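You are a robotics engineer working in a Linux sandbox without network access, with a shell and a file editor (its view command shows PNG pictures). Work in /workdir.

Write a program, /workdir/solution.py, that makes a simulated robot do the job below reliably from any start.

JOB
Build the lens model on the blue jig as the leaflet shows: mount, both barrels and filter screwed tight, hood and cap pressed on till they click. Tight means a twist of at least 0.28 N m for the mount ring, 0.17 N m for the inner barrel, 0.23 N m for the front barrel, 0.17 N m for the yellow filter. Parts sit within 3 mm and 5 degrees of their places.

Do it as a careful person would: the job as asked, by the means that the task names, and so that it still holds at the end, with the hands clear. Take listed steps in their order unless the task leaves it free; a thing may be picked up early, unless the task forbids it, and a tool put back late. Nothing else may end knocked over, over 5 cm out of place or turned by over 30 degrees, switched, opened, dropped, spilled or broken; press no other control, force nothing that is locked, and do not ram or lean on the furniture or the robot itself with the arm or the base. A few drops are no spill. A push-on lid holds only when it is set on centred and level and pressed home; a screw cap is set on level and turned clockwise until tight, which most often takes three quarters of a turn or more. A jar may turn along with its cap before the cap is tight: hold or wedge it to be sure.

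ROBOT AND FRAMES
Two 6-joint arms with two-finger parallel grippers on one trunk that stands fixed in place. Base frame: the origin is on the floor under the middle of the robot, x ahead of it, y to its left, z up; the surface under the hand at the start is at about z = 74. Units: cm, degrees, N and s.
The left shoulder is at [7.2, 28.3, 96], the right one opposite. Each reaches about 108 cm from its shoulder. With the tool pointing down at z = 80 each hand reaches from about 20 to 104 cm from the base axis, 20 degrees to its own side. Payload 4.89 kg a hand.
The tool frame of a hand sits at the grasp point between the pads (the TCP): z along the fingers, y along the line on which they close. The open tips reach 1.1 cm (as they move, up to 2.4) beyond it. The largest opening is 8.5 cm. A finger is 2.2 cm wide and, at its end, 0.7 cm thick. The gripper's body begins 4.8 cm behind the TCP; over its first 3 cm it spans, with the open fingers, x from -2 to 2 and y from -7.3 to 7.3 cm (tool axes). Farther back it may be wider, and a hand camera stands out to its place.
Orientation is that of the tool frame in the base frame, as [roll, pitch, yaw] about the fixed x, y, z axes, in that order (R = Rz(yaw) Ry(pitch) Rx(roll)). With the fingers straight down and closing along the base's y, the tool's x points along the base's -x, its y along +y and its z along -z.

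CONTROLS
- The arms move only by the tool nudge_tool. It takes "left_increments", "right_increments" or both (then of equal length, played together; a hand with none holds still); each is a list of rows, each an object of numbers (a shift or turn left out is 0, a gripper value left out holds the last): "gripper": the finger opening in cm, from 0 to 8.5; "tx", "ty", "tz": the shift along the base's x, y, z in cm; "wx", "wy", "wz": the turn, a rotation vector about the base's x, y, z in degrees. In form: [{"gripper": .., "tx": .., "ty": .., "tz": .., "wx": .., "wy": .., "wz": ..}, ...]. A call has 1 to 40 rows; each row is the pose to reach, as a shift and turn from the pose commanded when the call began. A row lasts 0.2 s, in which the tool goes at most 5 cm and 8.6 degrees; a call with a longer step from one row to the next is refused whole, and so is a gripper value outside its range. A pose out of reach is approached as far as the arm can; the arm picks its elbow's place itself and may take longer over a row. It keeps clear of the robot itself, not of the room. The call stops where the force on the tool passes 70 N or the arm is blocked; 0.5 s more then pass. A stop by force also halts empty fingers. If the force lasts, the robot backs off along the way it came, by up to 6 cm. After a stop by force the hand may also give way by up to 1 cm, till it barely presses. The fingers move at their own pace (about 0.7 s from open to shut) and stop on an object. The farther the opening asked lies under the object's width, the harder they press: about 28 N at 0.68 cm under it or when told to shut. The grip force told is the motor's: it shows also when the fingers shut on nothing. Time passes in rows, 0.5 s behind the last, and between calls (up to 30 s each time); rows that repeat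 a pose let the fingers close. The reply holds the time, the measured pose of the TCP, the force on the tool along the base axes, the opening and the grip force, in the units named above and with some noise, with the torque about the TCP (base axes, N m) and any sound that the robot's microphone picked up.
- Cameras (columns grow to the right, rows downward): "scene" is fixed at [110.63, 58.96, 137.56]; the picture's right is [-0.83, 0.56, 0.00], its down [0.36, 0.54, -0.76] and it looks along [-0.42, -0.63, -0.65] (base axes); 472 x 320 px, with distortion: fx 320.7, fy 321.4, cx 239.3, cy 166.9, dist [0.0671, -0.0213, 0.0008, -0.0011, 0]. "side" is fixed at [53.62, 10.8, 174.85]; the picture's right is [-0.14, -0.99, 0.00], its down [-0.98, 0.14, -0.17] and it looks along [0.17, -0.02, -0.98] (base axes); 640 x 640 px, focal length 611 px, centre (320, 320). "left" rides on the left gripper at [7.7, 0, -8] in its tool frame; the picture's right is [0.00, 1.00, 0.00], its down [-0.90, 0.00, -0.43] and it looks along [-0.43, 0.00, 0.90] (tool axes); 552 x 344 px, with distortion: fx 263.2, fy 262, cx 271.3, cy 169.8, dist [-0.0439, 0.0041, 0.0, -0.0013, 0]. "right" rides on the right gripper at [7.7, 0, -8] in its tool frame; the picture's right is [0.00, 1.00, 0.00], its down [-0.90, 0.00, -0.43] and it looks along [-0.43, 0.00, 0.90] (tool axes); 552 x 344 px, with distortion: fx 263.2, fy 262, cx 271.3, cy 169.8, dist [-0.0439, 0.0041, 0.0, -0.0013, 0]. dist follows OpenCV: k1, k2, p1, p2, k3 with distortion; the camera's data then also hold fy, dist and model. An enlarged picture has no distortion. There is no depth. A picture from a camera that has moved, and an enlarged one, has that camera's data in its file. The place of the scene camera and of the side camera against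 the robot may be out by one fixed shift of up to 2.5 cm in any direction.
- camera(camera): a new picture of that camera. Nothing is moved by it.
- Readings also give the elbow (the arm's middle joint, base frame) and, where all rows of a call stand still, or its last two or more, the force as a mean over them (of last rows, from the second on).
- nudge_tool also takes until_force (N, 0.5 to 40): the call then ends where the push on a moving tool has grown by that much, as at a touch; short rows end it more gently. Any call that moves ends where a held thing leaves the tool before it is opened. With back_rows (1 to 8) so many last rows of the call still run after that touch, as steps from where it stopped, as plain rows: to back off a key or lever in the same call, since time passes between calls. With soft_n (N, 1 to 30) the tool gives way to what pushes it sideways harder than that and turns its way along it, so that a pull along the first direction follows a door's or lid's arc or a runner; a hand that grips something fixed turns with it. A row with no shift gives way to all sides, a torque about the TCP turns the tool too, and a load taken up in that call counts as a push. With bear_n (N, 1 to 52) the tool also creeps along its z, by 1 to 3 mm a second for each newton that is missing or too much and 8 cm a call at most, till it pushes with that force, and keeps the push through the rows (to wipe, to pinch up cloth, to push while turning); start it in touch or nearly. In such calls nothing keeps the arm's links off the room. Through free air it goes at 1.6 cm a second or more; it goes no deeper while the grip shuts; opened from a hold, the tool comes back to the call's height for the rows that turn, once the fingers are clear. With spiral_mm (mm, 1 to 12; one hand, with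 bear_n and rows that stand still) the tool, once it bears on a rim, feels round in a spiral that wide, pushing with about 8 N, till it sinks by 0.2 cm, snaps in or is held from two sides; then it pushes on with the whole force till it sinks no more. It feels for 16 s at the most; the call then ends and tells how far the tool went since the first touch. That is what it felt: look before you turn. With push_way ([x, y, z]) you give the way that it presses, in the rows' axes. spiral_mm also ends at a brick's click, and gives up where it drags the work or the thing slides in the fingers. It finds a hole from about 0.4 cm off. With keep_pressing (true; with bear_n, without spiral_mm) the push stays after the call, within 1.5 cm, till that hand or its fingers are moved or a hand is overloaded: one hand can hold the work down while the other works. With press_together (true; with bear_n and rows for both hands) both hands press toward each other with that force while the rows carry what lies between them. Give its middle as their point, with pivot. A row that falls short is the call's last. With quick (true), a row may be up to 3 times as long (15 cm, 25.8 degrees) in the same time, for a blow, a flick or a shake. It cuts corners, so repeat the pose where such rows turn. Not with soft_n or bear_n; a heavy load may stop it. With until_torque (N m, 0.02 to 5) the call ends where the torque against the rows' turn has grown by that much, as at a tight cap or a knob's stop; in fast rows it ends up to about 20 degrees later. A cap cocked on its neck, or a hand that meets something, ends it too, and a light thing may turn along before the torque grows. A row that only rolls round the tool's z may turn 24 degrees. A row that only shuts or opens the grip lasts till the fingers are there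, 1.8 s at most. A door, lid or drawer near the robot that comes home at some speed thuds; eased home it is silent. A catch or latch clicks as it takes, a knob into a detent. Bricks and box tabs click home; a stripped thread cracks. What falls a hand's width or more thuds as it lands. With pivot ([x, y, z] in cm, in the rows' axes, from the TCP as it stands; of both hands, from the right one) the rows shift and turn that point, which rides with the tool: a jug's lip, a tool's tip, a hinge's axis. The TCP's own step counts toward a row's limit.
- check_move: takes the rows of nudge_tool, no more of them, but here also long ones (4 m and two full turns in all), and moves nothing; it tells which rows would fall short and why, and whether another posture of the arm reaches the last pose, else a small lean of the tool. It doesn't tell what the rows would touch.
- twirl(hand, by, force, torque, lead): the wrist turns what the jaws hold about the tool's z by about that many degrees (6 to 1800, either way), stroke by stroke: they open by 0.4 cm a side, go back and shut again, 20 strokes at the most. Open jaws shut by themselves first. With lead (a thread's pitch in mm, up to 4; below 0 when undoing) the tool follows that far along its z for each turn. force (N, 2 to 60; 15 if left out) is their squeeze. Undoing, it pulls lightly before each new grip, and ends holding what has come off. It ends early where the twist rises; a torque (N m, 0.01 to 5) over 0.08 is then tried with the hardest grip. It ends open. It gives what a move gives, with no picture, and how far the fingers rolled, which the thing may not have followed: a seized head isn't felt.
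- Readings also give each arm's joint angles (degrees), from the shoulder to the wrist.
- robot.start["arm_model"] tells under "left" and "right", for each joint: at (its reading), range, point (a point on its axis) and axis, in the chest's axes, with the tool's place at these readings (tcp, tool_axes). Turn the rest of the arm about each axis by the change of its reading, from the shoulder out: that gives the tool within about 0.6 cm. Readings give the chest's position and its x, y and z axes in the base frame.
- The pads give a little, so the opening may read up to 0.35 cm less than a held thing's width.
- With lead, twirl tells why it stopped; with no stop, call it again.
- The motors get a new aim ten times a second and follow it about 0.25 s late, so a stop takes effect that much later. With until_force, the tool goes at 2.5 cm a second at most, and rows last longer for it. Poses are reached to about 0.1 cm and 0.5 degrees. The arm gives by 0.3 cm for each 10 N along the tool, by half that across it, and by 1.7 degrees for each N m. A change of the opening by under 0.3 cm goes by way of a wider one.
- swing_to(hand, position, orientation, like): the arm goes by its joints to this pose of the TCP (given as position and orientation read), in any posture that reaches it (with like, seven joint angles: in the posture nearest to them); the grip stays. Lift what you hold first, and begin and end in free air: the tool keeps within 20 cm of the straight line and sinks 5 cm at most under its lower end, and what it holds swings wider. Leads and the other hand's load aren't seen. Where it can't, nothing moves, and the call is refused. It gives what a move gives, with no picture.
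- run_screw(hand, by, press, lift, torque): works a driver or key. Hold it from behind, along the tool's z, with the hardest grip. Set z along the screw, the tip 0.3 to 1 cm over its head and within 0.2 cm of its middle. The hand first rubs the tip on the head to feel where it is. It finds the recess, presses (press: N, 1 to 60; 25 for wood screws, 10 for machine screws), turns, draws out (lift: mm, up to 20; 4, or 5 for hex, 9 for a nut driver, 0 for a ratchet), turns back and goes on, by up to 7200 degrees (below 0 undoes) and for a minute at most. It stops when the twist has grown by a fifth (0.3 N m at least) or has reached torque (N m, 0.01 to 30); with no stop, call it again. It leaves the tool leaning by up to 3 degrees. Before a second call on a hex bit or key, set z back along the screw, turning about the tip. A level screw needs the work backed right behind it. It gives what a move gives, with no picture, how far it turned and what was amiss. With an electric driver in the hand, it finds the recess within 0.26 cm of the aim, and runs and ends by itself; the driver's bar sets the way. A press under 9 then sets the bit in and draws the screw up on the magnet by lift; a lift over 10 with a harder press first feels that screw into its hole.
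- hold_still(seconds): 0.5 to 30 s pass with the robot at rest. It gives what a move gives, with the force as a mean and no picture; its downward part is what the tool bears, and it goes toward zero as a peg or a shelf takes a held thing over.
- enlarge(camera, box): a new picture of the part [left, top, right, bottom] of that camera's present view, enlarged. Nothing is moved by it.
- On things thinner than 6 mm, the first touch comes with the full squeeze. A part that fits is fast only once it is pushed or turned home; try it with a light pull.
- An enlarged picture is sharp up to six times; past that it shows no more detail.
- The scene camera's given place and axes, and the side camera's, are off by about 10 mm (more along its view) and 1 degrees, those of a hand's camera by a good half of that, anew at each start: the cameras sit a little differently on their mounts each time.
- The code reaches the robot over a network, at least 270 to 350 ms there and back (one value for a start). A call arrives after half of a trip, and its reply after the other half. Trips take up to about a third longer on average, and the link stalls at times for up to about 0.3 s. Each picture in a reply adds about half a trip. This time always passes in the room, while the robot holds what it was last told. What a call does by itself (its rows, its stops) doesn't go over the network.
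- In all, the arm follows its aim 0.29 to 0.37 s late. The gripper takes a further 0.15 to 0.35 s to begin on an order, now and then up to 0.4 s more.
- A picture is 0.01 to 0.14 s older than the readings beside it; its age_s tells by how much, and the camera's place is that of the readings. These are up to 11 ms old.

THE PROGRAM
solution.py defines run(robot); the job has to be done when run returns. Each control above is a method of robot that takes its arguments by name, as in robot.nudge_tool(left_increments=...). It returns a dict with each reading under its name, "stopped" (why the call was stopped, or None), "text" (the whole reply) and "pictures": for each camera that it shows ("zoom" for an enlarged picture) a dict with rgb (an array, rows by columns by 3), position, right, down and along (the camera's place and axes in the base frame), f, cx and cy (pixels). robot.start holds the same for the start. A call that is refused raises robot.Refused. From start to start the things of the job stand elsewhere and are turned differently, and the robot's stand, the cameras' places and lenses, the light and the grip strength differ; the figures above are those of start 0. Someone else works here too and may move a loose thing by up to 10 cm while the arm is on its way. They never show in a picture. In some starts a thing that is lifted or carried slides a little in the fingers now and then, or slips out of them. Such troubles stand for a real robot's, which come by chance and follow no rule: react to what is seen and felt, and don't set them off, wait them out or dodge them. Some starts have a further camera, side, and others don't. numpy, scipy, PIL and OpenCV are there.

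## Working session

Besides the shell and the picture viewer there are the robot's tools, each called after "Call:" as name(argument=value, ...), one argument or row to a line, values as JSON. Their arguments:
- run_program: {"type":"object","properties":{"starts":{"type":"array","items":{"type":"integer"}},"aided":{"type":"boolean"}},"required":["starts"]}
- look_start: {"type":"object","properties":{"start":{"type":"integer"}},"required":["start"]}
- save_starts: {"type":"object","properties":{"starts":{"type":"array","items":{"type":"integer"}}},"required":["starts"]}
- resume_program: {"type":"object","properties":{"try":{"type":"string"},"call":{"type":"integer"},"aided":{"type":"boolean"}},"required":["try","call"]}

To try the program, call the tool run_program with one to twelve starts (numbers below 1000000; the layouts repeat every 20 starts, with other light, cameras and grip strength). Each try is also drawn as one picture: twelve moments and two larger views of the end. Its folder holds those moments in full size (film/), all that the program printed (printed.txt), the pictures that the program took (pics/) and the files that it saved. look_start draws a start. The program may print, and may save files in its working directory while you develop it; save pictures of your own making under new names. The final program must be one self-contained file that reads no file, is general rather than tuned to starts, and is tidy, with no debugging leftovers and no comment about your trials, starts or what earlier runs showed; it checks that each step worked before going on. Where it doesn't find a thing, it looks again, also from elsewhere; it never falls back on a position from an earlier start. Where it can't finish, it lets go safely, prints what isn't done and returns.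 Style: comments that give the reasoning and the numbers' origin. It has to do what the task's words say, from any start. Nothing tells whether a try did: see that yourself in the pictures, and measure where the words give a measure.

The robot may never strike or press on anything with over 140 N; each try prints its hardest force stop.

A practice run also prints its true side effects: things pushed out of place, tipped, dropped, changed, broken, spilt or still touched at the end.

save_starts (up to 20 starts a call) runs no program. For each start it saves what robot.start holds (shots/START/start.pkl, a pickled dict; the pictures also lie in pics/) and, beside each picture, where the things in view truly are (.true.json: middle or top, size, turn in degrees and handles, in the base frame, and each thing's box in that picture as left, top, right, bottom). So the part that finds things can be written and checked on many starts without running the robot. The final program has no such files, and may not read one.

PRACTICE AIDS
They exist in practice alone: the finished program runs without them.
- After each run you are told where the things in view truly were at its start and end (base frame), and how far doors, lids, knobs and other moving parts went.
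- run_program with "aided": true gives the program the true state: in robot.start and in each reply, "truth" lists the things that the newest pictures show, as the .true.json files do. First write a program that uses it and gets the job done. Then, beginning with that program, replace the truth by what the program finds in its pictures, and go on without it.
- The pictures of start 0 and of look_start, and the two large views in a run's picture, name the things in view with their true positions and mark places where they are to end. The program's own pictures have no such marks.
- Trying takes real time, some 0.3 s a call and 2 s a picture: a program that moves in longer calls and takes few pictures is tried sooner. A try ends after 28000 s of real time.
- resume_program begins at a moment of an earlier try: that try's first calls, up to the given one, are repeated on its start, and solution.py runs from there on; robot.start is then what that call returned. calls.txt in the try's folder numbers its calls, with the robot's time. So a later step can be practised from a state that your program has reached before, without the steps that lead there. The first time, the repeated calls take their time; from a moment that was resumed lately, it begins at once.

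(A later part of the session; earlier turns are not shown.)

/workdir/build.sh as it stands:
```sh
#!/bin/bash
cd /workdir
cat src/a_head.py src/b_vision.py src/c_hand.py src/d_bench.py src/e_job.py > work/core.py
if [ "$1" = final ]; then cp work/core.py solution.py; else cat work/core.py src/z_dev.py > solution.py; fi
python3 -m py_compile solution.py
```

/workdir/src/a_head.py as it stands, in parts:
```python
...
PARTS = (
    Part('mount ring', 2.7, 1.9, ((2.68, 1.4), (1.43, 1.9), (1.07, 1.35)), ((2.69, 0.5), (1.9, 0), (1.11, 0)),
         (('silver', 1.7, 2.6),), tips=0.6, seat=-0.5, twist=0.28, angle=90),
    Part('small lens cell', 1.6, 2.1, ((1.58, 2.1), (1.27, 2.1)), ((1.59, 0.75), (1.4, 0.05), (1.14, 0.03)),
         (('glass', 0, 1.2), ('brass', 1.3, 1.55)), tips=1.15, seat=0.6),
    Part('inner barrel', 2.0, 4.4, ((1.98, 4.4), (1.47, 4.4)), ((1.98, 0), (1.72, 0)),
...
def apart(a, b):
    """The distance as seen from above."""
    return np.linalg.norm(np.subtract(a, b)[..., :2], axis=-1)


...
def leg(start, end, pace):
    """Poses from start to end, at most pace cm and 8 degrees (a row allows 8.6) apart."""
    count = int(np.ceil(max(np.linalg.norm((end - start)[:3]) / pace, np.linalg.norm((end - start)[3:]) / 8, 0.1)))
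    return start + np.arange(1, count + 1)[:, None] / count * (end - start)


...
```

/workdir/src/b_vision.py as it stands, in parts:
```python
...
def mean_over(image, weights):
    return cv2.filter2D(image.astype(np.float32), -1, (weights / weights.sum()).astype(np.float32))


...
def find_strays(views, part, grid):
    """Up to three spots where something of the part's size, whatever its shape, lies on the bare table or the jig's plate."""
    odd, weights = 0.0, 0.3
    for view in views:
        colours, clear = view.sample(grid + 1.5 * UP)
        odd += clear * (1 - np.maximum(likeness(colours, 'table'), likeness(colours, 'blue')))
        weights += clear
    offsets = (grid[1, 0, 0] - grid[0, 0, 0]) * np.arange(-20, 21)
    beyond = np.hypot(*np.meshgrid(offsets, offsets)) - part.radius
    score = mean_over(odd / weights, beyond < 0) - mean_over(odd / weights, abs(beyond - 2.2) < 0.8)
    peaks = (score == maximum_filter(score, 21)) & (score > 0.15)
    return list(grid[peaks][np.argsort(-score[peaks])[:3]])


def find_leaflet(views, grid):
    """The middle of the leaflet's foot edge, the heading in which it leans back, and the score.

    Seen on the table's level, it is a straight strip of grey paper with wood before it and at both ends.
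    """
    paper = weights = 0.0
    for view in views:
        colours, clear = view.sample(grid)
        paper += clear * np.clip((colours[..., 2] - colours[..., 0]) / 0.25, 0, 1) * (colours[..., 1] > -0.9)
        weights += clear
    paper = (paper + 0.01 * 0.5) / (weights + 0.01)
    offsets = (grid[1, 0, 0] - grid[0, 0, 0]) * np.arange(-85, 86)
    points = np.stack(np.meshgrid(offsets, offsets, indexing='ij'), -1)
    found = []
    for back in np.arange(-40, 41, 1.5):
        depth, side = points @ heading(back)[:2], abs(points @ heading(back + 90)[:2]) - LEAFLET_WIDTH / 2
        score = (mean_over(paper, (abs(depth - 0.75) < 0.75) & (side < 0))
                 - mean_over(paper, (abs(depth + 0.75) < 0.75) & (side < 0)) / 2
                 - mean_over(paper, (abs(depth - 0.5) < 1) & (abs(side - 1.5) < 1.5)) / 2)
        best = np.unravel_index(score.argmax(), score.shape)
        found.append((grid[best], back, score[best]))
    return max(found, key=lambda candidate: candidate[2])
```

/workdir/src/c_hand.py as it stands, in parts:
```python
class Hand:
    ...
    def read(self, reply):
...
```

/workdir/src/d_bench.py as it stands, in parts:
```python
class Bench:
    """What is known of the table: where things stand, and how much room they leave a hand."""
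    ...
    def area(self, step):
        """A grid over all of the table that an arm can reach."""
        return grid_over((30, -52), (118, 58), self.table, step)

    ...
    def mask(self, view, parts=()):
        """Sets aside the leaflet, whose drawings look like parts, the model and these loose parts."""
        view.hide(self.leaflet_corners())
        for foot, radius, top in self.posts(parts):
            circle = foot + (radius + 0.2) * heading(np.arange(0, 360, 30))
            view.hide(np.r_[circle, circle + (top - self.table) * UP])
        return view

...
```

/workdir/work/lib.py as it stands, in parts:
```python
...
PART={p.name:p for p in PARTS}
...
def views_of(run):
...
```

```bash
cd /workdir && cut -c1-220 runs/016_start15/log.txt | grep -v -E "settled|picture" | head -120; ls runs/016_start15; cat runs/016_start15/printed.txt | head -30
```

```text
[  24.1    35] jig (array([72.6, -0.1, 74. ]), np.float32(0.5301616))
[  24.1    37] leaflet (array([94.2,  8. , 74. ]), np.float64(-4.0), np.float32(0.5612525))
[  48.9    71] camera right [-0.99  0.11  0.18 -0.46 -0.21 -0.62] (array([72.98, -0.09, 74.  ]), np.float64(0.8351851851851851))
[  60.0    80]    play right {'until_force': 3.0} grip None pose [ 73.    -0.07  78.13  -0.     0.   152.3 ] off [0.02 0.02 3.  ] F [0.8, -1.0, 0.7] w 4.01 0.5 stopped in row 23 (right hand): the force on the tool change
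[  61.6    82]    play right {'bear_n': 4} grip None pose [ 73.    -0.06  78.12  -0.     0.   152.3 ] off [ 0.    0.01 -0.01] F [-2.4, -1.2, 6.2] w 4.01 0.7  
[  63.4    83] table 73.98713428168539
[  63.4    88] camera right [-0.99  0.11  0.19 -0.45 -0.21 -0.62] (array([72.98, -0.09, 73.99]), np.float64(0.8342592592592593))
[  96.8   134] camera left [ 0.69 -0.04  0.94  0.06  0.26 -0.27] (array([73.04, -0.12, 73.99]), np.float64(0.8333333333333334))
[  96.8   139] leaflet (array([94.2 ,  8.6 , 73.99]), np.float64(-2.5), np.float32(0.66315275))
[  96.8   187] parts mount 61.9,5.4 small 66.2,-17.1 inner 85.6,11.4 scale 62.0,20.2 focus 71.2,12.3 apert 79.0,-29.5 iris  70.9,30.8 large 75.5,22.7 front 88.1,-19.8 yello 83.6,-1.6 lens  54.3,-11.1 hood  64.7,-9.7 miss
[  96.8   187] ===== mount ring knock to 60
[ 145.2   240] POSE mount ring 4 spot [61.86  5.42 73.99] score 0.41 [61.92  5.54 75.  ] tilt 1 ('true', [61.9, 5.6, 74.9], [74.0, 75.9], 0)
[ 160.6   254]    play left {'until_force': 6.0} grip None pose [ 61.45   5.03  76.58  28.4  -28.45  45.06] off [0.08 0.03 0.1 ] F [0.7, 0.2, 0.6] w 6.83 0.1  
[ 163.2   257]    play left {} grip 0 pose [ 61.45   5.03  76.59  28.4  -28.45  45.06] off [0.04 0.02 0.06] F [-0.9, -0.1, -1.4] w 5.3 38.0  
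[ 167.1   263]    play left {'until_force': 12.0} grip None pose [ 61.41   4.95  83.37  28.18 -27.97  44.97] off [ 0.04 -0.05 -0.11] F [-0.5, -0.3, -1.6] w 5.3 38.0  
[ 173.7   275]    play left {'until_force': 4.0} grip None pose [ 62.15   7.99  78.72 -54.56  25.21  65.2 ] off [-0.06 -0.04 -0.  ] F [-0.6, 0.8, 0.0] w 5.3 37.3  
[ 177.2   282]    play left {'until_force': 3.0} grip None pose [ 62.15   8.02  77.16 -54.65  25.24  65.16] off [-0.06 -0.01  0.74] F [-0.3, -0.2, 0.0] w 5.3 37.9 stopped in row 13 (left hand): the force on the tool chan
[ 181.4   287] set down
[ 181.4   287] ===== recover mount ring call 62
[ 204.5   364] parts mount 59.7,2.7 small 66.2,-17.1 inner 85.6,11.4 scale 62.2,20.2 focus 71.2,12.3 apert 79.0,-29.5 iris  70.9,30.8 large 75.5,22.7 front 88.1,-19.8 yello 83.8,-1.6 lens  54.3,-11.1 hood  64.7,-9.7 miss
[ 204.5   364] strays [array([59.7,  2.9]), array([117.9, -16.3]), array([117.9, -25.9])]
[ 246.7   401] POSE mount ring 4 spot [59.7   2.72 73.99] score 0.41 [59.82  2.91 74.99] tilt 1 ('true', [59.8, 3.0, 74.9], [74.0, 75.9], 0)
[ 246.7   401] ===== mount ring knock to 170
[ 276.2   430] POSE mount ring 4 spot [59.82  2.9  73.99] score 0.40 [59.84  2.9  75.02] tilt 1 ('true', [59.8, 3.0, 74.9], [74.0, 75.9], 0)
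[ 293.2   437]    play left {'until_force': 6.0} grip None pose [ 59.26   2.46  76.53  28.37 -28.48  45.13] off [-0.03  0.1   0.02] F [-0.5, 0.1, 0.5] w 6.83 0.1  
[ 295.9   439]    play left {} grip 0 pose [ 59.27   2.45  76.55  28.45 -28.4   45.16] off [-0.    0.04  0.03] F [-0.2, -0.6, 0.5] w 5.34 37.2  
[ 299.7   442]    play left {'until_force': 12.0} grip None pose [ 59.31   2.37  83.48  28.45 -28.4   45.16] off [ 0.02  0.01 -0.03] F [-0.1, 1.1, -1.6] w 5.34 36.8  
[ 306.1   448]    play left {'until_force': 4.0} grip None pose [ 60.71   3.48  78.77 -54.48  25.37  64.92] off [ 0.02 -0.    0.01] F [-0.1, -0.6, -1.4] w 5.34 37.6  
[ 309.6   452]    play left {'until_force': 3.0} grip None pose [ 60.72   3.46  77.18 -54.57  25.41  64.92] off [ 0.03 -0.02  0.72] F [-0.3, -0.1, 1.0] w 5.34 37.3 stopped in row 13 (left hand): the force on the tool cha
[ 313.6   455] set down
[ 333.9   480] POSE mount ring 4 spot [60.03  1.98 73.99] score 0.41 [57.99 -1.98 74.98] tilt 0 ('true', [57.9, -1.9, 74.9], [74.0, 75.9], 0)
[ 349.4   487]    play left {'until_force': 6.0} grip None pose [ 58.21  -2.64  76.58  38.5   10.09 104.93] off [0.02 0.09 0.08] F [-0.3, 0.6, 0.4] w 6.86 0.3  
[ 352.1   489]    play left {} grip 0 pose [ 58.21  -2.65  76.6   38.47  10.2  104.96] off [0.01 0.03 0.06] F [-0.4, -0.2, 0.4] w 5.35 37.5  
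[ 355.9   492]    play left {'until_force': 12.0} grip None pose [ 58.28  -2.83  83.45  38.86  10.68 104.78] off [ 0.09 -0.1  -0.05] F [0.0, 0.2, -0.8] w 5.35 37.6  
[ 362.4   498]    play left {'until_force': 4.0} grip None pose [ 58.63  -0.8   78.75 -59.66   5.4   84.72] off [-0.02 -0.01  0.02] F [0.3, 0.4, -0.7] w 5.35 37.7  
[ 365.9   501]    play left {'until_force': 3.0} grip None pose [ 58.7   -0.81  77.26 -59.75   5.42  84.76] off [ 0.05 -0.02  0.83] F [0.2, 0.6, 1.8] w 5.35 37.8 stopped in row 13 (left hand): the force on the tool chang
[ 370.1   505] set down
[ 391.0   524] POSE mount ring 4 spot [58.54 -2.52 73.99] score 0.25 [59.23 -6.89 75.16] tilt 7 ('true', [59.2, -7.1, 74.9], [74.0, 75.9], 0)
[ 404.1   530]    play right {'until_force': 6.0} grip None pose [ 59.95  -6.89  76.45   0.26  30.1  179.85] off [0.12 0.   0.04] F [0.2, -0.7, 0.0] w 6.85 0.0  
[ 406.8   532]    play right {} grip 0 pose [ 59.95  -6.9   76.45   0.16  30.   179.87] off [ 0.06 -0.01  0.02] F [-0.3, 0.2, 0.9] w 5.4 37.8  
[ 410.7   536]    play right {'until_force': 12.0} grip None pose [ 59.79  -6.88  83.46  -0.21  29.9  180.4 ] off [-0.04  0.01  0.05] F [0.1, 0.0, -1.4] w 5.4 37.6  
[ 416.8   542]    play right {'until_force': 4.0} grip None pose [ 59.13  -1.6   79.   -42.43 -42.28 134.9 ] off [ 0.05 -0.01  0.  ] F [0.0, 0.3, -0.8] w 5.4 37.5  
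[ 420.4   544]    play right {'until_force': 3.0} grip None pose [ 59.09  -1.68  77.4  -42.07 -42.64 135.44] off [ 0.01 -0.09  0.7 ] F [-0.6, 0.4, -0.2] w 5.4 37.8 stopped in row 14 (right hand): the force on the tool ch
[ 424.4   546] set down
[ 445.1   564] POSE mount ring 4 spot [60.01 -2.59 73.99] score 0.36 [59.78 -3.13 76.75] tilt 90 ('true', [59.8, -3.1, 76.7], [73.5, 79.9], 90)
[ 445.1   564] ===== recover mount ring call 150
[ 479.2   606] parts small 66.2,-17.1 inner 85.6,11.4 scale 62.0,20.2 focus 71.2,12.3 apert 79.0,-29.5 iris  70.9,30.8 large 75.5,22.7 front 88.1,-19.8 yello 83.8,-1.6 lens  54.3,-11.1 hood  64.7,-9.7 missing ['mount rin
[ 479.2   606] strays [array([117.9, -16.3]), array([117.9, -25.6]), array([117.9,  34.4])]
[ 504.2   619] POSE mount ring 2 spot [117.9  -25.6   73.99] score 0.27 [115.48 -25.43  75.61] tilt 24 ('true', [59.8, -3.1, 76.7], [73.5, 79.9], 90)
[ 504.2   619] Traceback (most recent call last):
  File "solution.py", line 1287, in attempt
    try: f()
         ~^^
  File "solution.py", line 1305, in <lambda>
    attempt(lambda: j.search(part))
                    ~~~~~~~~^^^^^^
  File "solution.py", line 1207, in g
    r = f(*a, **k)
  File "solution.py", line 857, in search
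    self.turn_up(part, middle, axis)
    ~~~~~~~~~~~~^^^^^^^^^^^^^^^^^^^^
  File "solution.py", line 968, in turn_up
    raise GiveUp(f'the {part.name} has fallen out of reach')
<run_path>.GiveUp: the mount ring has fallen out of reach

[ 504.2   619] ===== iris unit knock to 60
[ 529.5   637] POSE iris unit 4 spot [70.86 30.8  73.99] score 0.44 [71.04 30.85 74.83] tilt 1 ('true', [71.0, 31.0, 74.8], [74.0, 75.6], 0)
[ 541.5   642]    play left {'until_force': 6.0} grip None pose [ 71.64  30.18  76.73  28.14  28.14 135.  ] off [-0.08  0.01  0.  ] F [-0.6, -0.3, -0.8] w 4.81 0.1  
[ 544.0   644]    play left {} grip 0 pose [ 71.66  30.19  76.75  28.14  28.14 135.  ] off [-0.02  0.02  0.02] F [0.3, -0.5, 1.3] w 3.34 37.7  
[ 547.8   646]    play left {'until_force': 12.0} grip None pose [ 71.81  30.11  83.7   28.14  28.14 135.  ] off [ 0.09 -0.06 -0.03] F [0.2, 0.0, -0.1] w 3.34 38.4  
[ 554.1   652]    play left {'until_force': 4.0} grip None pose [ 71.13  30.96  77.95 -54.47 -25.41 115.35] off [-0.    0.1   0.08] F [-0.1, 0.1, -0.5] w 3.34 37.6  
[ 557.5   654]    play left {'until_force': 3.0} grip None pose [ 71.16  30.93  76.45 -54.42 -25.5  115.45] off [0.03 0.07 0.88] F [-0.4, 0.0, -0.2] w 3.34 37.4 stopped in row 12 (left hand): the force on the tool change
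[ 561.5   657] set down
[ 561.5   657] ===== recover iris unit call 187
[ 586.0   696] parts small 66.2,-17.1 inner 85.6,11.4 scale 62.2,20.2 focus 71.2,12.3 apert 79.0,-29.5 iris  73.6,25.8 large 75.5,22.5 front 88.1,-19.8 yello 83.8,-1.6 lens  54.3,-11.1 hood  64.7,-9.7 missing ['mount rin
[ 586.0   696] strays [array([73.2, 25.7]), array([60. , -3.4]), array([117.9, -15.1])]
[ 625.7   726] POSE iris unit 4 spot [73.56 25.76 73.99] score 0.41 [73.67 25.81 74.82] tilt 1 ('true', [73.6, 25.9, 74.8], [74.0, 75.6], 0)
[ 625.7   726] ===== iris unit knock to 170
[ 651.7   767] POSE iris unit 4 spot [73.67 25.8  73.99] score 0.40 [73.67 25.82 74.8 ] tilt 1 ('true', [73.6, 25.9, 74.8], [74.0, 75.6], 0)
[ 664.0   781]    play left {'until_force': 6.0} grip None pose [ 74.19  25.01  76.75  34.64  20.21 119.91] off [0.03 0.02 0.05] F [-0.2, 0.8, 0.2] w 4.87 0.1  
[ 666.1   785]    play left {} grip 0 pose [ 74.19  25.    76.77  34.55  20.16 119.91] off [0.02 0.   0.04] F [0.7, -0.6, 0.8] w 3.41 37.7  
[ 669.9   792]    play left {'until_force': 12.0} grip None pose [ 74.09  24.97  83.7   34.55  20.16 119.91] off [-0.07 -0.02 -0.  ] F [0.0, -0.5, -0.3] w 3.41 38.0  
[ 676.8   808]    play left {'until_force': 4.0} grip None pose [ 62.61  14.5   77.81 -59.15 -10.63 100.24] off [-0.03 -0.08 -0.1 ] F [-0.3, 0.5, 0.2] w 3.41 37.8  
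[ 680.1   814]    play left {'until_force': 3.0} grip None pose [ 62.62  14.59  76.54 -59.23 -10.76 100.3 ] off [-0.02  0.01  0.93] F [0.2, 0.9, 1.5] w 3.41 37.9 stopped in row 12 (left hand): the force on the tool chang
[ 684.1   820] set down
[ 705.0   857] POSE iris unit 4 spot [63.   12.51 73.99] score 0.43 [63.54  9.01 74.84] tilt 1 ('true', [63.5, 9.1, 74.8], [74.0, 75.6], 0)
[ 717.9   870]    play left {'until_force': 6.0} grip None pose [63.56  8.04 76.79 39.8  -0.25 89.76] off [0.02 0.   0.05] F [0.2, 0.2, -0.1] w 4.83 0.2  
[ 719.8   873]    play left {} grip 0 pose [63.56  8.04 76.81 39.8  -0.25 89.76] off [0.01 0.   0.04] F [0.1, -0.2, 0.0] w 3.4 37.4  
[ 723.6   879]    play left {'until_force': 12.0} grip None pose [63.55  8.04 83.68 40.3   0.14 90.2 ] off [ 0.01  0.   -0.06] F [0.3, -0.3, 0.7] w 3.4 38.0  
[ 730.2   890]    play left {'until_force': 4.0} grip None pose [ 62.19   5.44  77.85 -56.52  20.43  70.02] off [-0.03 -0.04 -0.07] F [0.5, 0.5, -0.5] w 3.4 38.1  
[ 733.6   895]    play left {'until_force': 3.0} grip None pose [ 62.26   5.43  76.52 -56.52  20.43  70.02] off [ 0.04 -0.05  0.9 ] F [0.0, 0.0, 0.6] w 3.4 37.5 stopped in row 13 (left hand): the force on the tool change
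[ 737.8   900] set down
[ 757.8   933] POSE iris unit 4 spot [61.54  3.45 73.99] score 0.41 [59.94  0.03 74.82] tilt 1 ('true', [59.9, 0.1, 74.8], [74.0, 75.6], 0)
[ 769.2   943]    play left {'until_force': 6.0} grip None pose [60.02 -0.92 76.7  40.   -0.22 89.93] off [ 0.08  0.02 -0.  ] F [0.5, 0.4, 0.0] w 4.83 0.0  
[ 771.2   946]    play left {} grip 0 pose [60.05 -0.92 76.76 40.    0.12 89.81] off [0.07 0.01 0.06] F [0.3, 0.1, 3.4] w 3.36 38.0  
[ 775.1   952]    play left {'until_force': 12.0} grip None pose [59.95 -1.07 83.65 39.9   0.1  90.26] off [ 0.01 -0.13 -0.05] F [-1.0, -1.3, -0.7] w 3.36 37.7  
[ 781.7   965]    play left {'until_force': 4.0} grip None pose [ 59.93   1.09  77.77 -60.3    0.31  90.05] off [-0.07  0.01 -0.14] F [-0.3, -0.9, -0.8] w 3.36 37.3  
[ 784.4   970]    play left {'until_force': 3.0} grip None pose [ 60.03   1.11  76.85 -60.2    0.17  90.07] off [0.03 0.03 1.24] F [0.6, -0.4, 0.8] w 3.36 38.4 stopped in row 9 (left hand): the force on the tool changed 
[ 788.4   975] set down
[ 809.3  1005] POSE iris unit 4 spot [60.03 -0.97 73.99] score 0.31 [62.95 -3.91 74.67] tilt 7 ('true', [59.8, -1.3, 75.7], [73.7, 77.6], 90)
[ 809.3  1005] ===== recover iris unit call 275
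[ 843.9  1063] parts mount 62.9,-4.1 small 66.2,-17.1 inner 85.4,11.4 scale 62.0,20.2 focus 71.2,12.3 apert 79.0,-29.5 iris  59.7,-1.4 large 75.5,22.7 front 88.1,-19.8 yello 83.6,-1.6 lens  54.3,-11.1 hood  65.6,-10.8 mi
[ 843.9  1063] strays [array([59.4, -1.3]), array([116.1,  32.6]), array([117.9, -15.1])]
[ 876.8  1100] POSE iris unit 4 spot [59.7  -1.42 73.99] score 0.34 [59.75 -1.44 75.73] tilt 93 ('true', [59.8, -1.3, 75.7], [73.7, 77.6], 90)
[ 889.3  1110]    play right {'until_force': 6.0} grip None pose [ 59.73  -0.2   77.45 -49.9    0.03  90.05] off [-0.03  0.09  0.75] F [0.5, 0.4, -0.2] w 4.82 0.0 stopped in row 7 (right hand): the force on the tool chan
[ 891.3  1112]   !! search something is under the fingers at the iris unit
[ 891.3  1112] Traceback (most recent call last):
  File "solution.py", line 1287, in attempt
    try: f()
         ~^^
  File "solution.py", line 1305, in <lambda>
    attempt(lambda: j.search(part))
                    ~~~~~~~~^^^^^^
  File "solution.py", line 1207, in g
    r = f(*a, **k)
  File "solution.py", line 857, in search
    self.turn_up(part, middle, axis)
    ~~~~~~~~~~~~^^^^^^^^^^^^^^^^^^^^
  File "solution.py", line 971, in turn_up
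    self.take(hand, pose, part, middle - part.height / 2 * axis, Rotation.align_vectors([axis], [UP])[0].as_matrix())
calls.txt
film
film.png
log.txt
pics
printed.txt
solution.py
views.pkl
the mount ring does not stand as it should; setting it upright
  failed GiveUp('the mount ring has fallen out of reach')
the iris unit does not stand as it should; setting it upright
  failed Setback('something is under the fingers at the iris unit')
```

```bash
cd /workdir && sed -n 45,97p runs/016_start11/log.txt | cut -c1-240; tail -8 runs/016_start11/calls.txt | cut -c1-900
```

```text
[ 185.2   250]    picture 24 survey
[ 192.0   259]    picture 25 survey
[ 195.0   263]    picture 26 survey
[ 198.1   268]    picture 27 survey
[ 198.1   307] parts mount 66.9,-0.7 small 66.7,-22.1 inner 98.0,21.4 scale 72.3,-11.9 apert 97.1,-16.0 iris  91.2,20.0 large 70.3,17.7 front 92.5,1.6 yello 77.9,-27.9 lens  83.8,22.0 hood  89.6,-10.8 missing ['focus ring']
[ 198.1   307] strays [array([ 38.7, -44.5]), array([74.4, 24.2]), array([35.1, -7.3])]
[ 225.5   321]    picture 28 look_round
[ 229.4   323]    picture 29 look_round
[ 233.4   326]    picture 30 look_round
[ 237.2   329]    picture 31 look_round
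[ 237.2   340] POSE focus ring 4 spot [ 38.7  -44.5   73.99] score 0.13 [ 40.01 -42.07  76.81] tilt 71 ('true', [74.3, 23.9, 76.8], [72.9, 80.6], 90)
[ 253.0   348]    picture 32 look_round
[ 257.1   350]    picture 33 look_round
[ 260.9   352]    picture 34 look_round
[ 264.8   355]    picture 35 look_round
[ 264.8   367] POSE focus ring 4 spot [74.4  24.2  73.99] score 0.30 [74.32 23.92 76.91] tilt 90 ('true', [74.3, 23.9, 76.8], [72.9, 80.6], 90)
[ 278.4   373]    play left {'until_force': 6.0} grip None pose [ 74.24  24.75  77.69 -49.49  -7.12  98.77] off [ 0.06 -0.06  0.02] F [0.8, 1.1, 0.1] w 6.88 0.2  
[ 278.4   373]    settled [ 0.06 -0.06  0.02 -0.04  0.27  0.28]
[ 280.8   375]    play left {} grip 0 pose [ 74.24  24.75  77.67 -49.48  -7.21  98.87] off [ 0.03 -0.03 -0.01] F [0.9, -0.3, 0.2] w 5.39 25.4  
[ 284.5   377]    play left {'until_force': 12.0} grip None pose [ 74.09  24.86  84.7  -49.32  -7.57  98.65] off [-0.09  0.05  0.03] F [0.1, -0.3, -0.4] w 5.39 25.4  
[ 284.5   378] Traceback (most recent call last):
  File "solution.py", line 1287, in attempt
    try: f()
         ~^^
  File "solution.py", line 1305, in <lambda>
    attempt(lambda: j.search(part))
                    ~~~~~~~~^^^^^^
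  File "solution.py", line 1207, in g
    r = f(*a, **k)
  File "solution.py", line 857, in search
    self.turn_up(part, middle, axis)
    ~~~~~~~~~~~~^^^^^^^^^^^^^^^^^^^^
  File "solution.py", line 974, in turn_up
    self.set_down()
    ~~~~~~~~~~~~~^^
  File "solution.py", line 1207, in g
    r = f(*a, **k)
  File "solution.py", line 1022, in set_down
    self.travel(hand, above)
    ~~~~~~~~~~~^^^^^^^^^^^^^
  File "solution.py", line 727, in travel
    self.go(hand, goal, grip)
    ~~~~~~~^^^^^^^^^^^^^^^^^^
  File "solution.py", line 732, in go
    hand.move(*way, pace=3.0 if load else 4.5, grip=grip)
    ~~~~~~~~~^^^^^^^^^^^^^^^^^^^^^^^^^^^^^^^^^^^^^^^^^^^^
  File "solution.py", line 527, in move
    if self.play(np.array(poses[1:]), grip) or np.linalg.norm((self.pose - goals[-1])[:3]) > 1.0:
       ~~~~~~~~~^^^^^^^^^^^^^^^^^^^^^^^^^^^
  File "solution.py", line 1207, in g
    r = f(*a, **k)
  File "solution.py", line 509, in play
    self.read(self.robot.nudge_tool(**{self.name + '_increments': rows}, **options))
92 261.2 s enlarge
93 264.8 s nudge_tool
94 265.1 s enlarge
95 273.8 s nudge_tool
96 276.0 s nudge_tool
97 278.4 s nudge_tool
98 280.8 s nudge_tool
99 284.5 s nudge_tool
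```

```bash
cd /workdir && python3 - <<'E'
import re
p='src/a_head.py'; s=open(p).read()
s=s.replace("return np.linalg.norm(np.subtract(a, b)[..., :2], axis=-1)","return np.linalg.norm(a[..., :2] - b[..., :2], axis=-1)")
s=s.replace('''at most pace cm and 8 degrees (a row allows 8.6) apart."""''','''at most pace cm and 7 degrees apart; in a leaning hand those come to 8.4 of a row's 8.6."""''')
s=s.replace("np.linalg.norm((end - start)[3:]) / 8, 0.1)","np.linalg.norm((end - start)[3:]) / 7, 0.1)")
open(p,'w').write(s)
E
./build.sh final
cat > work/t8.py <<'E'
__name__='x'
exec(open('/workdir/work/lib.py').read())
TN={'focus ring':'ribbed focus ring'}
def surveys(run):
    V=views_of(run); out=[]; cur=[]
    for v in V:
        if v.kind=='survey':
            cur.append(v)
            if len(cur)==6: out.append(cur); cur=[]
        else: cur=[]
    return V,out
if len(sys.argv)>1:
  for run in sys.argv[1:]:
    V,S=surveys(run)
    for g in S[1:]:
        d=g[-1].d; nxt=V[g[-1].index+1].d if g[-1].index+1<len(V) else None
        if d['leaflet'] is None or nxt is None: continue
        b=Bench(); b.jig=d['jig']; b.table=d['jig'][2]; b.leaflet=d['leaflet']; b.built=list(PARTS[:d['built']])
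        part=g[0].part
        b.feet={PART[n]:f for n,f in nxt['feet'].items() if n!=part.name}
        for v in g: b.mask(v,b.feet)
        truth={}
        for v in g: truth.update(v.d['truth'])
        t=truth.get(TN.get(part.name,part.name))
        r=find_strays(g,part,b.area(0.3)) if 'find_strays2' not in globals() else None
        print(run,g[0].index,part.name,t and (t['centre'],t['tilt']),[x[:2] for x in r])
E
python3 work/t8.py 016_start11 016_start13 016_start15 016_start16 016_start17 016_start18
```

```text
016_start11 22 focus ring ([74.3, 23.9, 76.8], 90) [array([ 39. , -44.8]), array([74.4, 24.2]), array([35.1, -7.3])]
016_start13 22 aperture ring ([84.4, -28.1, 74.5], 180) [array([ 83.7, -27.7]), array([ 39.3, -45.7]), array([35.1, 21.5])]
016_start13 40 aperture ring ([83.3, -25.9, 74.5], 0) [array([ 82.8, -25.6]), array([ 39.3, -46. ]), array([35.1, 21.2])]
016_start13 54 hood cap ([77.1, -16.5, 74.6], 180) [array([ 76.5, -16.3]), array([ 39. , -45.4]), array([35.1, 21.5])]
016_start13 64 hood cap ([75.3, -16.5, 74.7], 0) [array([ 75. , -16.3]), array([ 39. , -45.4]), array([35.1, -7.6])]
016_start13 82 hood cap ([74.7, -14.9, 74.6], 180) [array([ 74.4, -14.8]), array([ 39. , -45.7]), array([35.1, -7.9])]
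016_start13 92 hood cap ([70.2, -13.9, 74.7], 0) [array([ 69.9, -13.9]), array([ 39. , -45.4]), array([35.4, 20. ])]
016_start15 22 mount ring ([59.8, 3.0, 74.9], 0) [array([59.7,  2.9]), array([117.9, -16.3]), array([117.9, -25.9])]
016_start15 48 mount ring ([59.8, -3.1, 76.7], 90) [array([117.9, -16.3]), array([117.9, -25.6]), array([117.9,  34.4])]
016_start15 60 iris unit ([73.6, 25.9, 74.8], 0) [array([73.2, 25.7]), array([60. , -3.4]), array([116.1,  32.6])]
016_start15 86 iris unit ([59.8, -1.3, 75.7], 90) [array([59.4, -1.3]), array([116.1,  32.6]), array([117.9, -15.1])]
016_start16 22 small lens cell ([61.7, -20.6, 75.6], 90) [array([ 61.8, -20.5]), array([111.9, -45.4]), array([111.9,  10.4])]
016_start16 32 small lens cell ([61.5, -18.8, 75.1], 0) [array([ 61.5, -18.7]), array([111.9,  10.4]), array([112.2, -45.4])]
016_start16 54 small lens cell ([60.0, -13.0, 75.0], 180) [array([ 59.7, -13. ]), array([112.2, -45.4]), array([111.9,  10.7])]
016_start16 64 small lens cell ([63.0, -14.3, 75.6], 78) [array([ 63. , -14.2]), array([111.9, -45.4]), array([111.9,  10.4])]
016_start16 74 small lens cell ([61.5, -14.6, 75.1], 0) [array([ 61.5, -14.8]), array([111.9, -45.4]), array([111.9,  10.4])]
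016_start16 88 large lens cell ([70.6, 28.6, 75.9], 90) [array([70.5, 28.7]), array([112.2,  10.7]), array([112.2, -46. ])]
016_start16 98 large lens cell ([70.3, 27.5, 74.8], 0) [array([69.9, 27.2]), array([112.5, -46. ]), array([112.2,  10.7])]
016_start16 120 large lens cell None [array([70.2, 24.2]), array([112.5, -46. ]), array([112.2,  10.7])]
016_start16 130 large lens cell ([70.7, 22.6, 75.9], 90) [array([70.8, 22.4]), array([112.5, -46. ]), array([112.2,  10.7])]
016_start16 140 large lens cell ([72.1, 21.1, 74.8], 0) [array([71.7, 20.9]), array([112.2, -46. ]), array([112.2,  10.7])]
016_start17 22 inner barrel ([80.5, 16.5, 76.0], 90) [array([80.4, 16.1]), array([ 34.8, -44.8]), array([ 34.8, -17.2])]
016_start17 36 inner barrel ([81.0, 17.1, 76.2], 0) [array([81., 17.]), array([ 34.2, -44.5]), array([ 34.8, -17.2])]
016_start17 58 inner barrel ([84.0, 15.4, 76.2], 180) [array([84. , 15.2]), array([ 34.8, -44.8]), array([ 34.8, -18.1])]
016_start17 68 inner barrel ([81.9, 16.6, 76.0], 90) [array([81.9, 16.4]), array([ 34.5, -44.5]), array([ 34.5, -17.8])]
016_start17 82 inner barrel ([80.9, 17.0, 76.2], 0) [array([81. , 16.7]), array([ 34.2, -44.5]), array([ 34.8, -17.8])]
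016_start17 96 front barrel ([72.3, -8.9, 76.5], 90) [array([ 34.5, -44.2]), array([ 34.5, -10.3]), array([72.3, -8.8])]
016_start17 110 front barrel ([71.9, -8.4, 75.7], 0) [array([72.6, -9.1]), array([ 34.5, -43.9]), array([ 34.5, -10. ])]
016_start17 124 front barrel ([72.4, -14.6, 75.7], 0) [array([ 34.2, -44.2]), array([ 34.5, -10. ]), array([34.2, 20.6])]
016_start18 22 scale ring ([73.1, 14.5, 74.5], 180) [array([ 39. , -44.2]), array([72.9, 14.3]), array([34.2, 20.9])]
016_start18 40 scale ring ([74.1, 16.8, 74.5], 0) [array([ 39. , -44.5]), array([73.8, 16.7]), array([ 34.5, -42.7])]
016_start18 54 yellow filter ([87.9, -22.2, 74.6], 180) [array([ 87., -22.]), array([ 39. , -44.2]), array([ 34.8, -42.4])]
016_start18 64 yellow filter ([88.5, -21.1, 74.6], 0) [array([ 87.9, -21.1]), array([ 39. , -44.2]), array([ 34.5, -42.4])]
016_start18 82 yellow filter ([87.9, -20.6, 74.6], 180) [array([ 87.3, -20.2]), array([ 39.3, -44.5]), array([ 34.5, -42.4])]
016_start18 92 yellow filter ([87.5, -20.7, 74.6], 0) [array([ 87. , -20.5]), array([ 39. , -44.2]), array([ 34.5, -42.4])]
```

```bash
cd /workdir && python3 - <<'E'
p='src/b_vision.py'; s=open(p).read()
old=s[s.index("    beyond = np.hypot(*np.meshgrid(offsets, offsets)) - part.radius"):s.index("def find_leaflet")]
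new='''    x, y = np.meshgrid(offsets, offsets)
    beyond = np.hypot(x, y) - part.radius
    # Wood has to lie on all four sides, or the floor past the table's edge would count.
    sides = [mean_over(odd / weights, (abs(beyond - 2.5) < 0.8) & side) for side in (x > abs(y), x < -abs(y), y > abs(x), y < -abs(x))]
    score = mean_over(odd / weights, beyond < 0) - np.max(sides, axis=0)
    peaks = (score == maximum_filter(score, 21)) & (score > 0.1)
    return list(grid[peaks][np.argsort(-score[peaks])[:3]])


'''
s=s.replace(old,new)
open(p,'w').write(s)
E
./build.sh final
sed -i 's/    return list(grid\[peaks\]\[np.argsort(-score\[peaks\])\[:3\]\])/    return [np.r_[g[:2],s] for g,s in zip(grid[peaks][np.argsort(-score[peaks])[:4]], -np.sort(-score[peaks]))]/' work/core.py
sed -i 's/\[x\[:2\] for x in r\]/*r/' work/t8.py
python3 work/t8.py 016_start11 016_start13 016_start15 016_start16 016_start17 016_start18
```

```text
016_start11 22 focus ring ([74.3, 23.9, 76.8], 90) [74.4  23.9   0.28] [117.6   46.7    0.18] [86.1   0.8   0.13] [80.1  10.1   0.13]
016_start13 22 aperture ring ([84.4, -28.1, 74.5], 180) [ 83.7 -27.7   0.6] [101.7   57.8    0.16] [112.5  -36.4    0.15] [79.2   3.8   0.14]
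016_start13 40 aperture ring ([83.3, -25.9, 74.5], 0) [ 82.8 -25.6   0.6] [117.9   54.8    0.17] [102.3   57.8    0.16] [111.3   49.7    0.15]
016_start13 54 hood cap ([77.1, -16.5, 74.6], 180) [ 76.5  -16.3    0.86] [100.8   57.8    0.15] [87.6   2.9   0.14] [79.2   4.1   0.13]
016_start13 64 hood cap ([75.3, -16.5, 74.7], 0) [ 75.   -16.3    0.84] [101.1   57.8    0.18] [78.6   3.8   0.14] [87.3   2.9   0.13]
016_start13 82 hood cap ([74.7, -14.9, 74.6], 180) [ 74.4  -14.8    0.85] [101.4   57.8    0.15] [78.9   3.8   0.14] [87.6   3.5   0.13]
016_start13 92 hood cap ([70.2, -13.9, 74.7], 0) [ 69.9  -13.9    0.81] [101.1   57.8    0.14] [90.6  49.7   0.12] [ 39.3  -44.2    0.12]
016_start15 22 mount ring ([59.8, 3.0, 74.9], 0) [59.7  2.9  0.6] [116.7  36.5   0.2] [49.2  49.7   0.15] [117.9  -40.     0.14]
016_start15 48 mount ring ([59.8, -3.1, 76.7], 90) [60.3  -3.7   0.45] [116.7   36.8    0.18] [69.    3.2   0.16] [117.9  -40.3    0.15]
016_start15 60 iris unit ([73.6, 25.9, 74.8], 0) [60.   -3.4   0.61] [73.5  26.    0.57] [76.2   3.8   0.23] [76.2  -4.    0.19]
016_start15 86 iris unit ([59.8, -1.3, 75.7], 90) [59.4  -1.3   0.65] [76.2   3.8   0.22] [68.4   3.8   0.21] [76.2  -4.    0.21]
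016_start16 22 small lens cell ([61.7, -20.6, 75.6], 90) [ 61.8  -20.5    0.78] [111.6   50.     0.23] [100.2   54.2    0.23] [71.4  -3.7   0.19]
016_start16 32 small lens cell ([61.5, -18.8, 75.1], 0) [ 61.5  -18.7    0.73] [99.9  54.5   0.24] [111.6  50.    0.2] [71.4   3.2   0.18]
016_start16 54 small lens cell ([60.0, -13.0, 75.0], 180) [ 59.7 -13.    0.7] [111.6   50.     0.23] [99.9  54.8   0.22] [63.3   3.2   0.19]
016_start16 64 small lens cell ([63.0, -14.3, 75.6], 78) [ 63.   -14.2    0.75] [100.2   54.2    0.23] [111.6   50.     0.23] [71.4  -3.7   0.17]
016_start16 74 small lens cell ([61.5, -14.6, 75.1], 0) [ 61.5  -14.8    0.77] [111.6   50.     0.22] [63.6  3.2  0.2] [71.4 -3.7  0.2]
016_start16 88 large lens cell ([70.6, 28.6, 75.9], 90) [70.5  28.7   0.49] [100.2   54.5    0.21] [64.2   3.5   0.19] [111.9   50.3    0.18]
016_start16 98 large lens cell ([70.3, 27.5, 74.8], 0) [69.9  27.2   0.56] [111.9  50.3   0.2] [63.9   3.8   0.17] [71.4   3.5   0.16]
016_start16 120 large lens cell None [70.2  24.2   0.59] [111.6  50.    0.2] [99.9  54.8   0.17] [64.2   3.8   0.15]
016_start16 130 large lens cell ([70.7, 22.6, 75.9], 90) [70.8  22.4   0.52] [99.9 54.5  0.2] [111.6  50.3   0.2] [64.2   3.5   0.18]
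016_start16 140 large lens cell ([72.1, 21.1, 74.8], 0) [72.  20.9  0.6] [111.9   50.3    0.19] [64.2   3.8   0.18] [100.2   54.8    0.17]
016_start17 22 inner barrel ([80.5, 16.5, 76.0], 90) [80.7  16.7   0.64] [117.9  -33.7    0.24] [ 34.8  -19.     0.23] [ 34.5  -28.     0.22]
016_start17 36 inner barrel ([81.0, 17.1, 76.2], 0) [81.3  17.    0.59] [117.9  -33.1    0.23] [ 34.5  -27.4    0.23] [ 34.8  -18.1    0.22]
016_start17 58 inner barrel ([84.0, 15.4, 76.2], 180) [84.6  15.2   0.59] [ 34.8  -20.5    0.23] [ 34.5  -27.4    0.22] [ 33.9  -44.2    0.21]
016_start17 68 inner barrel ([81.9, 16.6, 76.0], 90) [82.2  17.    0.57] [ 34.5  -18.1    0.23] [ 34.5  -24.4    0.22] [ 34.5  -29.8    0.19]
016_start17 82 inner barrel ([80.9, 17.0, 76.2], 0) [81.   17.    0.57] [ 34.8  -18.7    0.24] [ 34.5  -26.8    0.22] [ 33.9  -43.6    0.21]
016_start17 96 front barrel ([72.3, -8.9, 76.5], 90) [72.6  -9.1   0.44] [ 34.5  -41.5    0.25] [ 34.8  -24.1    0.24] [ 34.5  -31.9    0.23]
016_start17 110 front barrel ([71.9, -8.4, 75.7], 0) [72.6  -9.1   0.56] [ 34.5  -41.8    0.24] [ 34.8  -19.     0.24] [ 34.5  -32.5    0.23]
016_start17 124 front barrel ([72.4, -14.6, 75.7], 0) [ 72.6  -15.7    0.45] [ 34.8  -19.6    0.24] [ 34.5  -31.3    0.23] [ 34.2  -43.6    0.22]
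016_start18 22 scale ring ([73.1, 14.5, 74.5], 180) [72.9  14.6   0.32] [117.9   53.3    0.25] [112.8  -38.2    0.19] [ 93.9  -36.4    0.15]
016_start18 40 scale ring ([74.1, 16.8, 74.5], 0) [73.8  16.7   0.27] [117.9   53.6    0.25] [117.3  -39.4    0.15] [ 93.9  -36.4    0.14]
016_start18 54 yellow filter ([87.9, -22.2, 74.6], 180) [ 87.   -22.     0.75] [117.9   52.7    0.24] [112.2  -37.6    0.19] [ 94.2  -36.1    0.18]
016_start18 64 yellow filter ([88.5, -21.1, 74.6], 0) [ 87.9  -21.1    0.81] [117.9   52.7    0.33] [ 93.9 -36.4   0.2] [112.5  -37.6    0.19]
016_start18 82 yellow filter ([87.9, -20.6, 74.6], 180) [ 87.3  -20.2    0.74] [117.9   53.6    0.25] [ 94.2  -36.7    0.18] [112.8  -38.2    0.16]
016_start18 92 yellow filter ([87.5, -20.7, 74.6], 0) [ 87.   -20.5    0.75] [117.9   54.2    0.21] [112.5  -37.9    0.19] [ 94.2  -36.7    0.18]
```

```bash
cd /workdir && ./build.sh final; cat work/t5.py; python3 work/t5.py 2>&1 | cut -c1-220 | head -60
```

```text
import re,glob,sys
for run in sorted(glob.glob(sys.argv[1])):
    L=open(run+'/log.txt').read().split('\n'); part=None; pend=None
    for l in L:
        if '=====' in l: part=l.split('=====')[1].strip()
        m=re.search(r'pose \[(.*?)\].*left the tool',l)
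        if m: pend=(part,[round(float(x),1) for x in m.group(1).split()[:3]])
        m=re.search(r"'true', \[(.*?)\], \[(.*?)\], (\d+)",l)
        if m and pend: print(run[5:],pend,'->',m.group(1),'tilt',m.group(3)); pend=None
Traceback (most recent call last):
  File "/workdir/work/t5.py", line 2, in <module>
    for run in sorted(glob.glob(sys.argv[1])):
                                ~~~~~~~~^^^
IndexError: list index out of range
```

```bash
cd /workdir && python3 work/t5.py 'runs/01[0-4]_*' 2>&1 | cut -c1-220 | head -60; grep -h "^\[.*jig (" runs/014_*/log.txt | cut -c1-80
```

```text
Traceback (most recent call last):
  File "/workdir/work/t5.py", line 3, in <module>
    L=open(run+'/log.txt').read().split('\n'); part=None; pend=None
      ~~~~^^^^^^^^^^^^^^^^
FileNotFoundError: [Errno 2] No such file or directory: 'runs/010_start3/log.txt'
[  22.4    18] jig (array([67.8,  9.8, 74. ]), np.float32(0.39904544))
[ 115.5    95] jig (array([67.8, 10.1, 74. ]), np.float32(0.38022748))
[ 210.9   165] jig (array([67.8 ,  9.8 , 73.99]), np.float32(0.5219162))
[  23.4    19] jig (array([82.8,  4.7, 74. ]), np.float32(0.48925662))
[  22.6    18] jig (array([82.2, -0.1, 74. ]), np.float32(0.61089075))
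[  22.6    20] jig (array([82.5, -0.1, 74. ]), np.float32(0.52921426))
[  23.9    19] jig (array([72.6, -0.1, 74. ]), np.float32(0.53093314))
[  23.5    18] jig (array([67.2, -0.4, 74. ]), np.float32(0.5289497))
[  24.0    20] jig (array([78.6,  5.9, 74. ]), np.float32(0.5096796))
[  23.4    18] jig (array([83.1, -0.1, 74. ]), np.float32(0.54574674))
[  24.4    22] jig (array([77.7,  5. , 74. ]), np.float32(0.47890413))
[  23.9    19] jig (array([77.1,  9.5, 74. ]), np.float32(0.49194336))
[  24.7    22] jig (array([81.9, 10.1, 74. ]), np.float32(0.48406872))
[  24.0    20] jig (array([88.8, 14.3, 74. ]), np.float32(0.48175788))
```

```bash
cd /workdir && for r in 'runs/011_*' 'runs/012_*' 'runs/013_*' 'runs/014_*'; do python3 work/t5.py "$r" 2>&1 | cut -c1-220 | head -60; done
```

```text
Traceback (most recent call last):
  File "/workdir/work/t5.py", line 3, in <module>
    L=open(run+'/log.txt').read().split('\n'); part=None; pend=None
      ~~~~^^^^^^^^^^^^^^^^
FileNotFoundError: [Errno 2] No such file or directory: 'runs/012_start3/log.txt'
013_start1 ('hood cap', [83.3, 12.5, 91.3]) -> 86.2, 10.7, 74.7 tilt 0
013_start4 ('aperture ring', [79.5, -10.0, 81.7]) -> 79.9, -11.0, 74.5 tilt 0
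013_start6 ('iris unit', [90.3, 32.5, 85.8]) -> 91.3, 28.3, 74.8 tilt 0
014_start12 ('large lens cell', [75.5, 2.6, 86.7]) -> 75.6, 0.6, 74.8 tilt 180
014_start12 ('large lens cell', [73.2, 4.5, 83.0]) -> 72.7, 1.4, 74.8 tilt 180
014_start19 ('scale ring', [72.3, -4.4, 82.0]) -> 67.8, -12.2, 74.5 tilt 0
014_start19 ('scale ring', [67.9, -12.2, 82.1]) -> 67.7, -13.0, 74.5 tilt 0
014_start19 ('iris unit', [79.0, 12.0, 84.2]) -> 77.1, 16.1, 74.8 tilt 0
014_start23 ('focus ring', [67.7, 20.5, 82.0]) -> 58.5, 28.1, 74.9 tilt 0
014_start23 ('iris unit', [74.9, 34.0, 82.5]) -> 75.0, 31.6, 74.8 tilt 0
014_start23 ('iris unit', [76.8, 19.7, 82.8]) -> 78.4, 21.2, 74.8 tilt 0
014_start24 ('mount ring', [83.3, 9.9, 80.0]) -> 89.3, 14.6, 75.4 tilt 15
014_start24 ('mount ring', [82.9, 10.0, 80.1]) -> 76.6, 10.2, 75.4 tilt 14
014_start25 ('front barrel', [95.4, 0.2, 83.4]) -> 96.0, -0.9, 75.7 tilt 0
```

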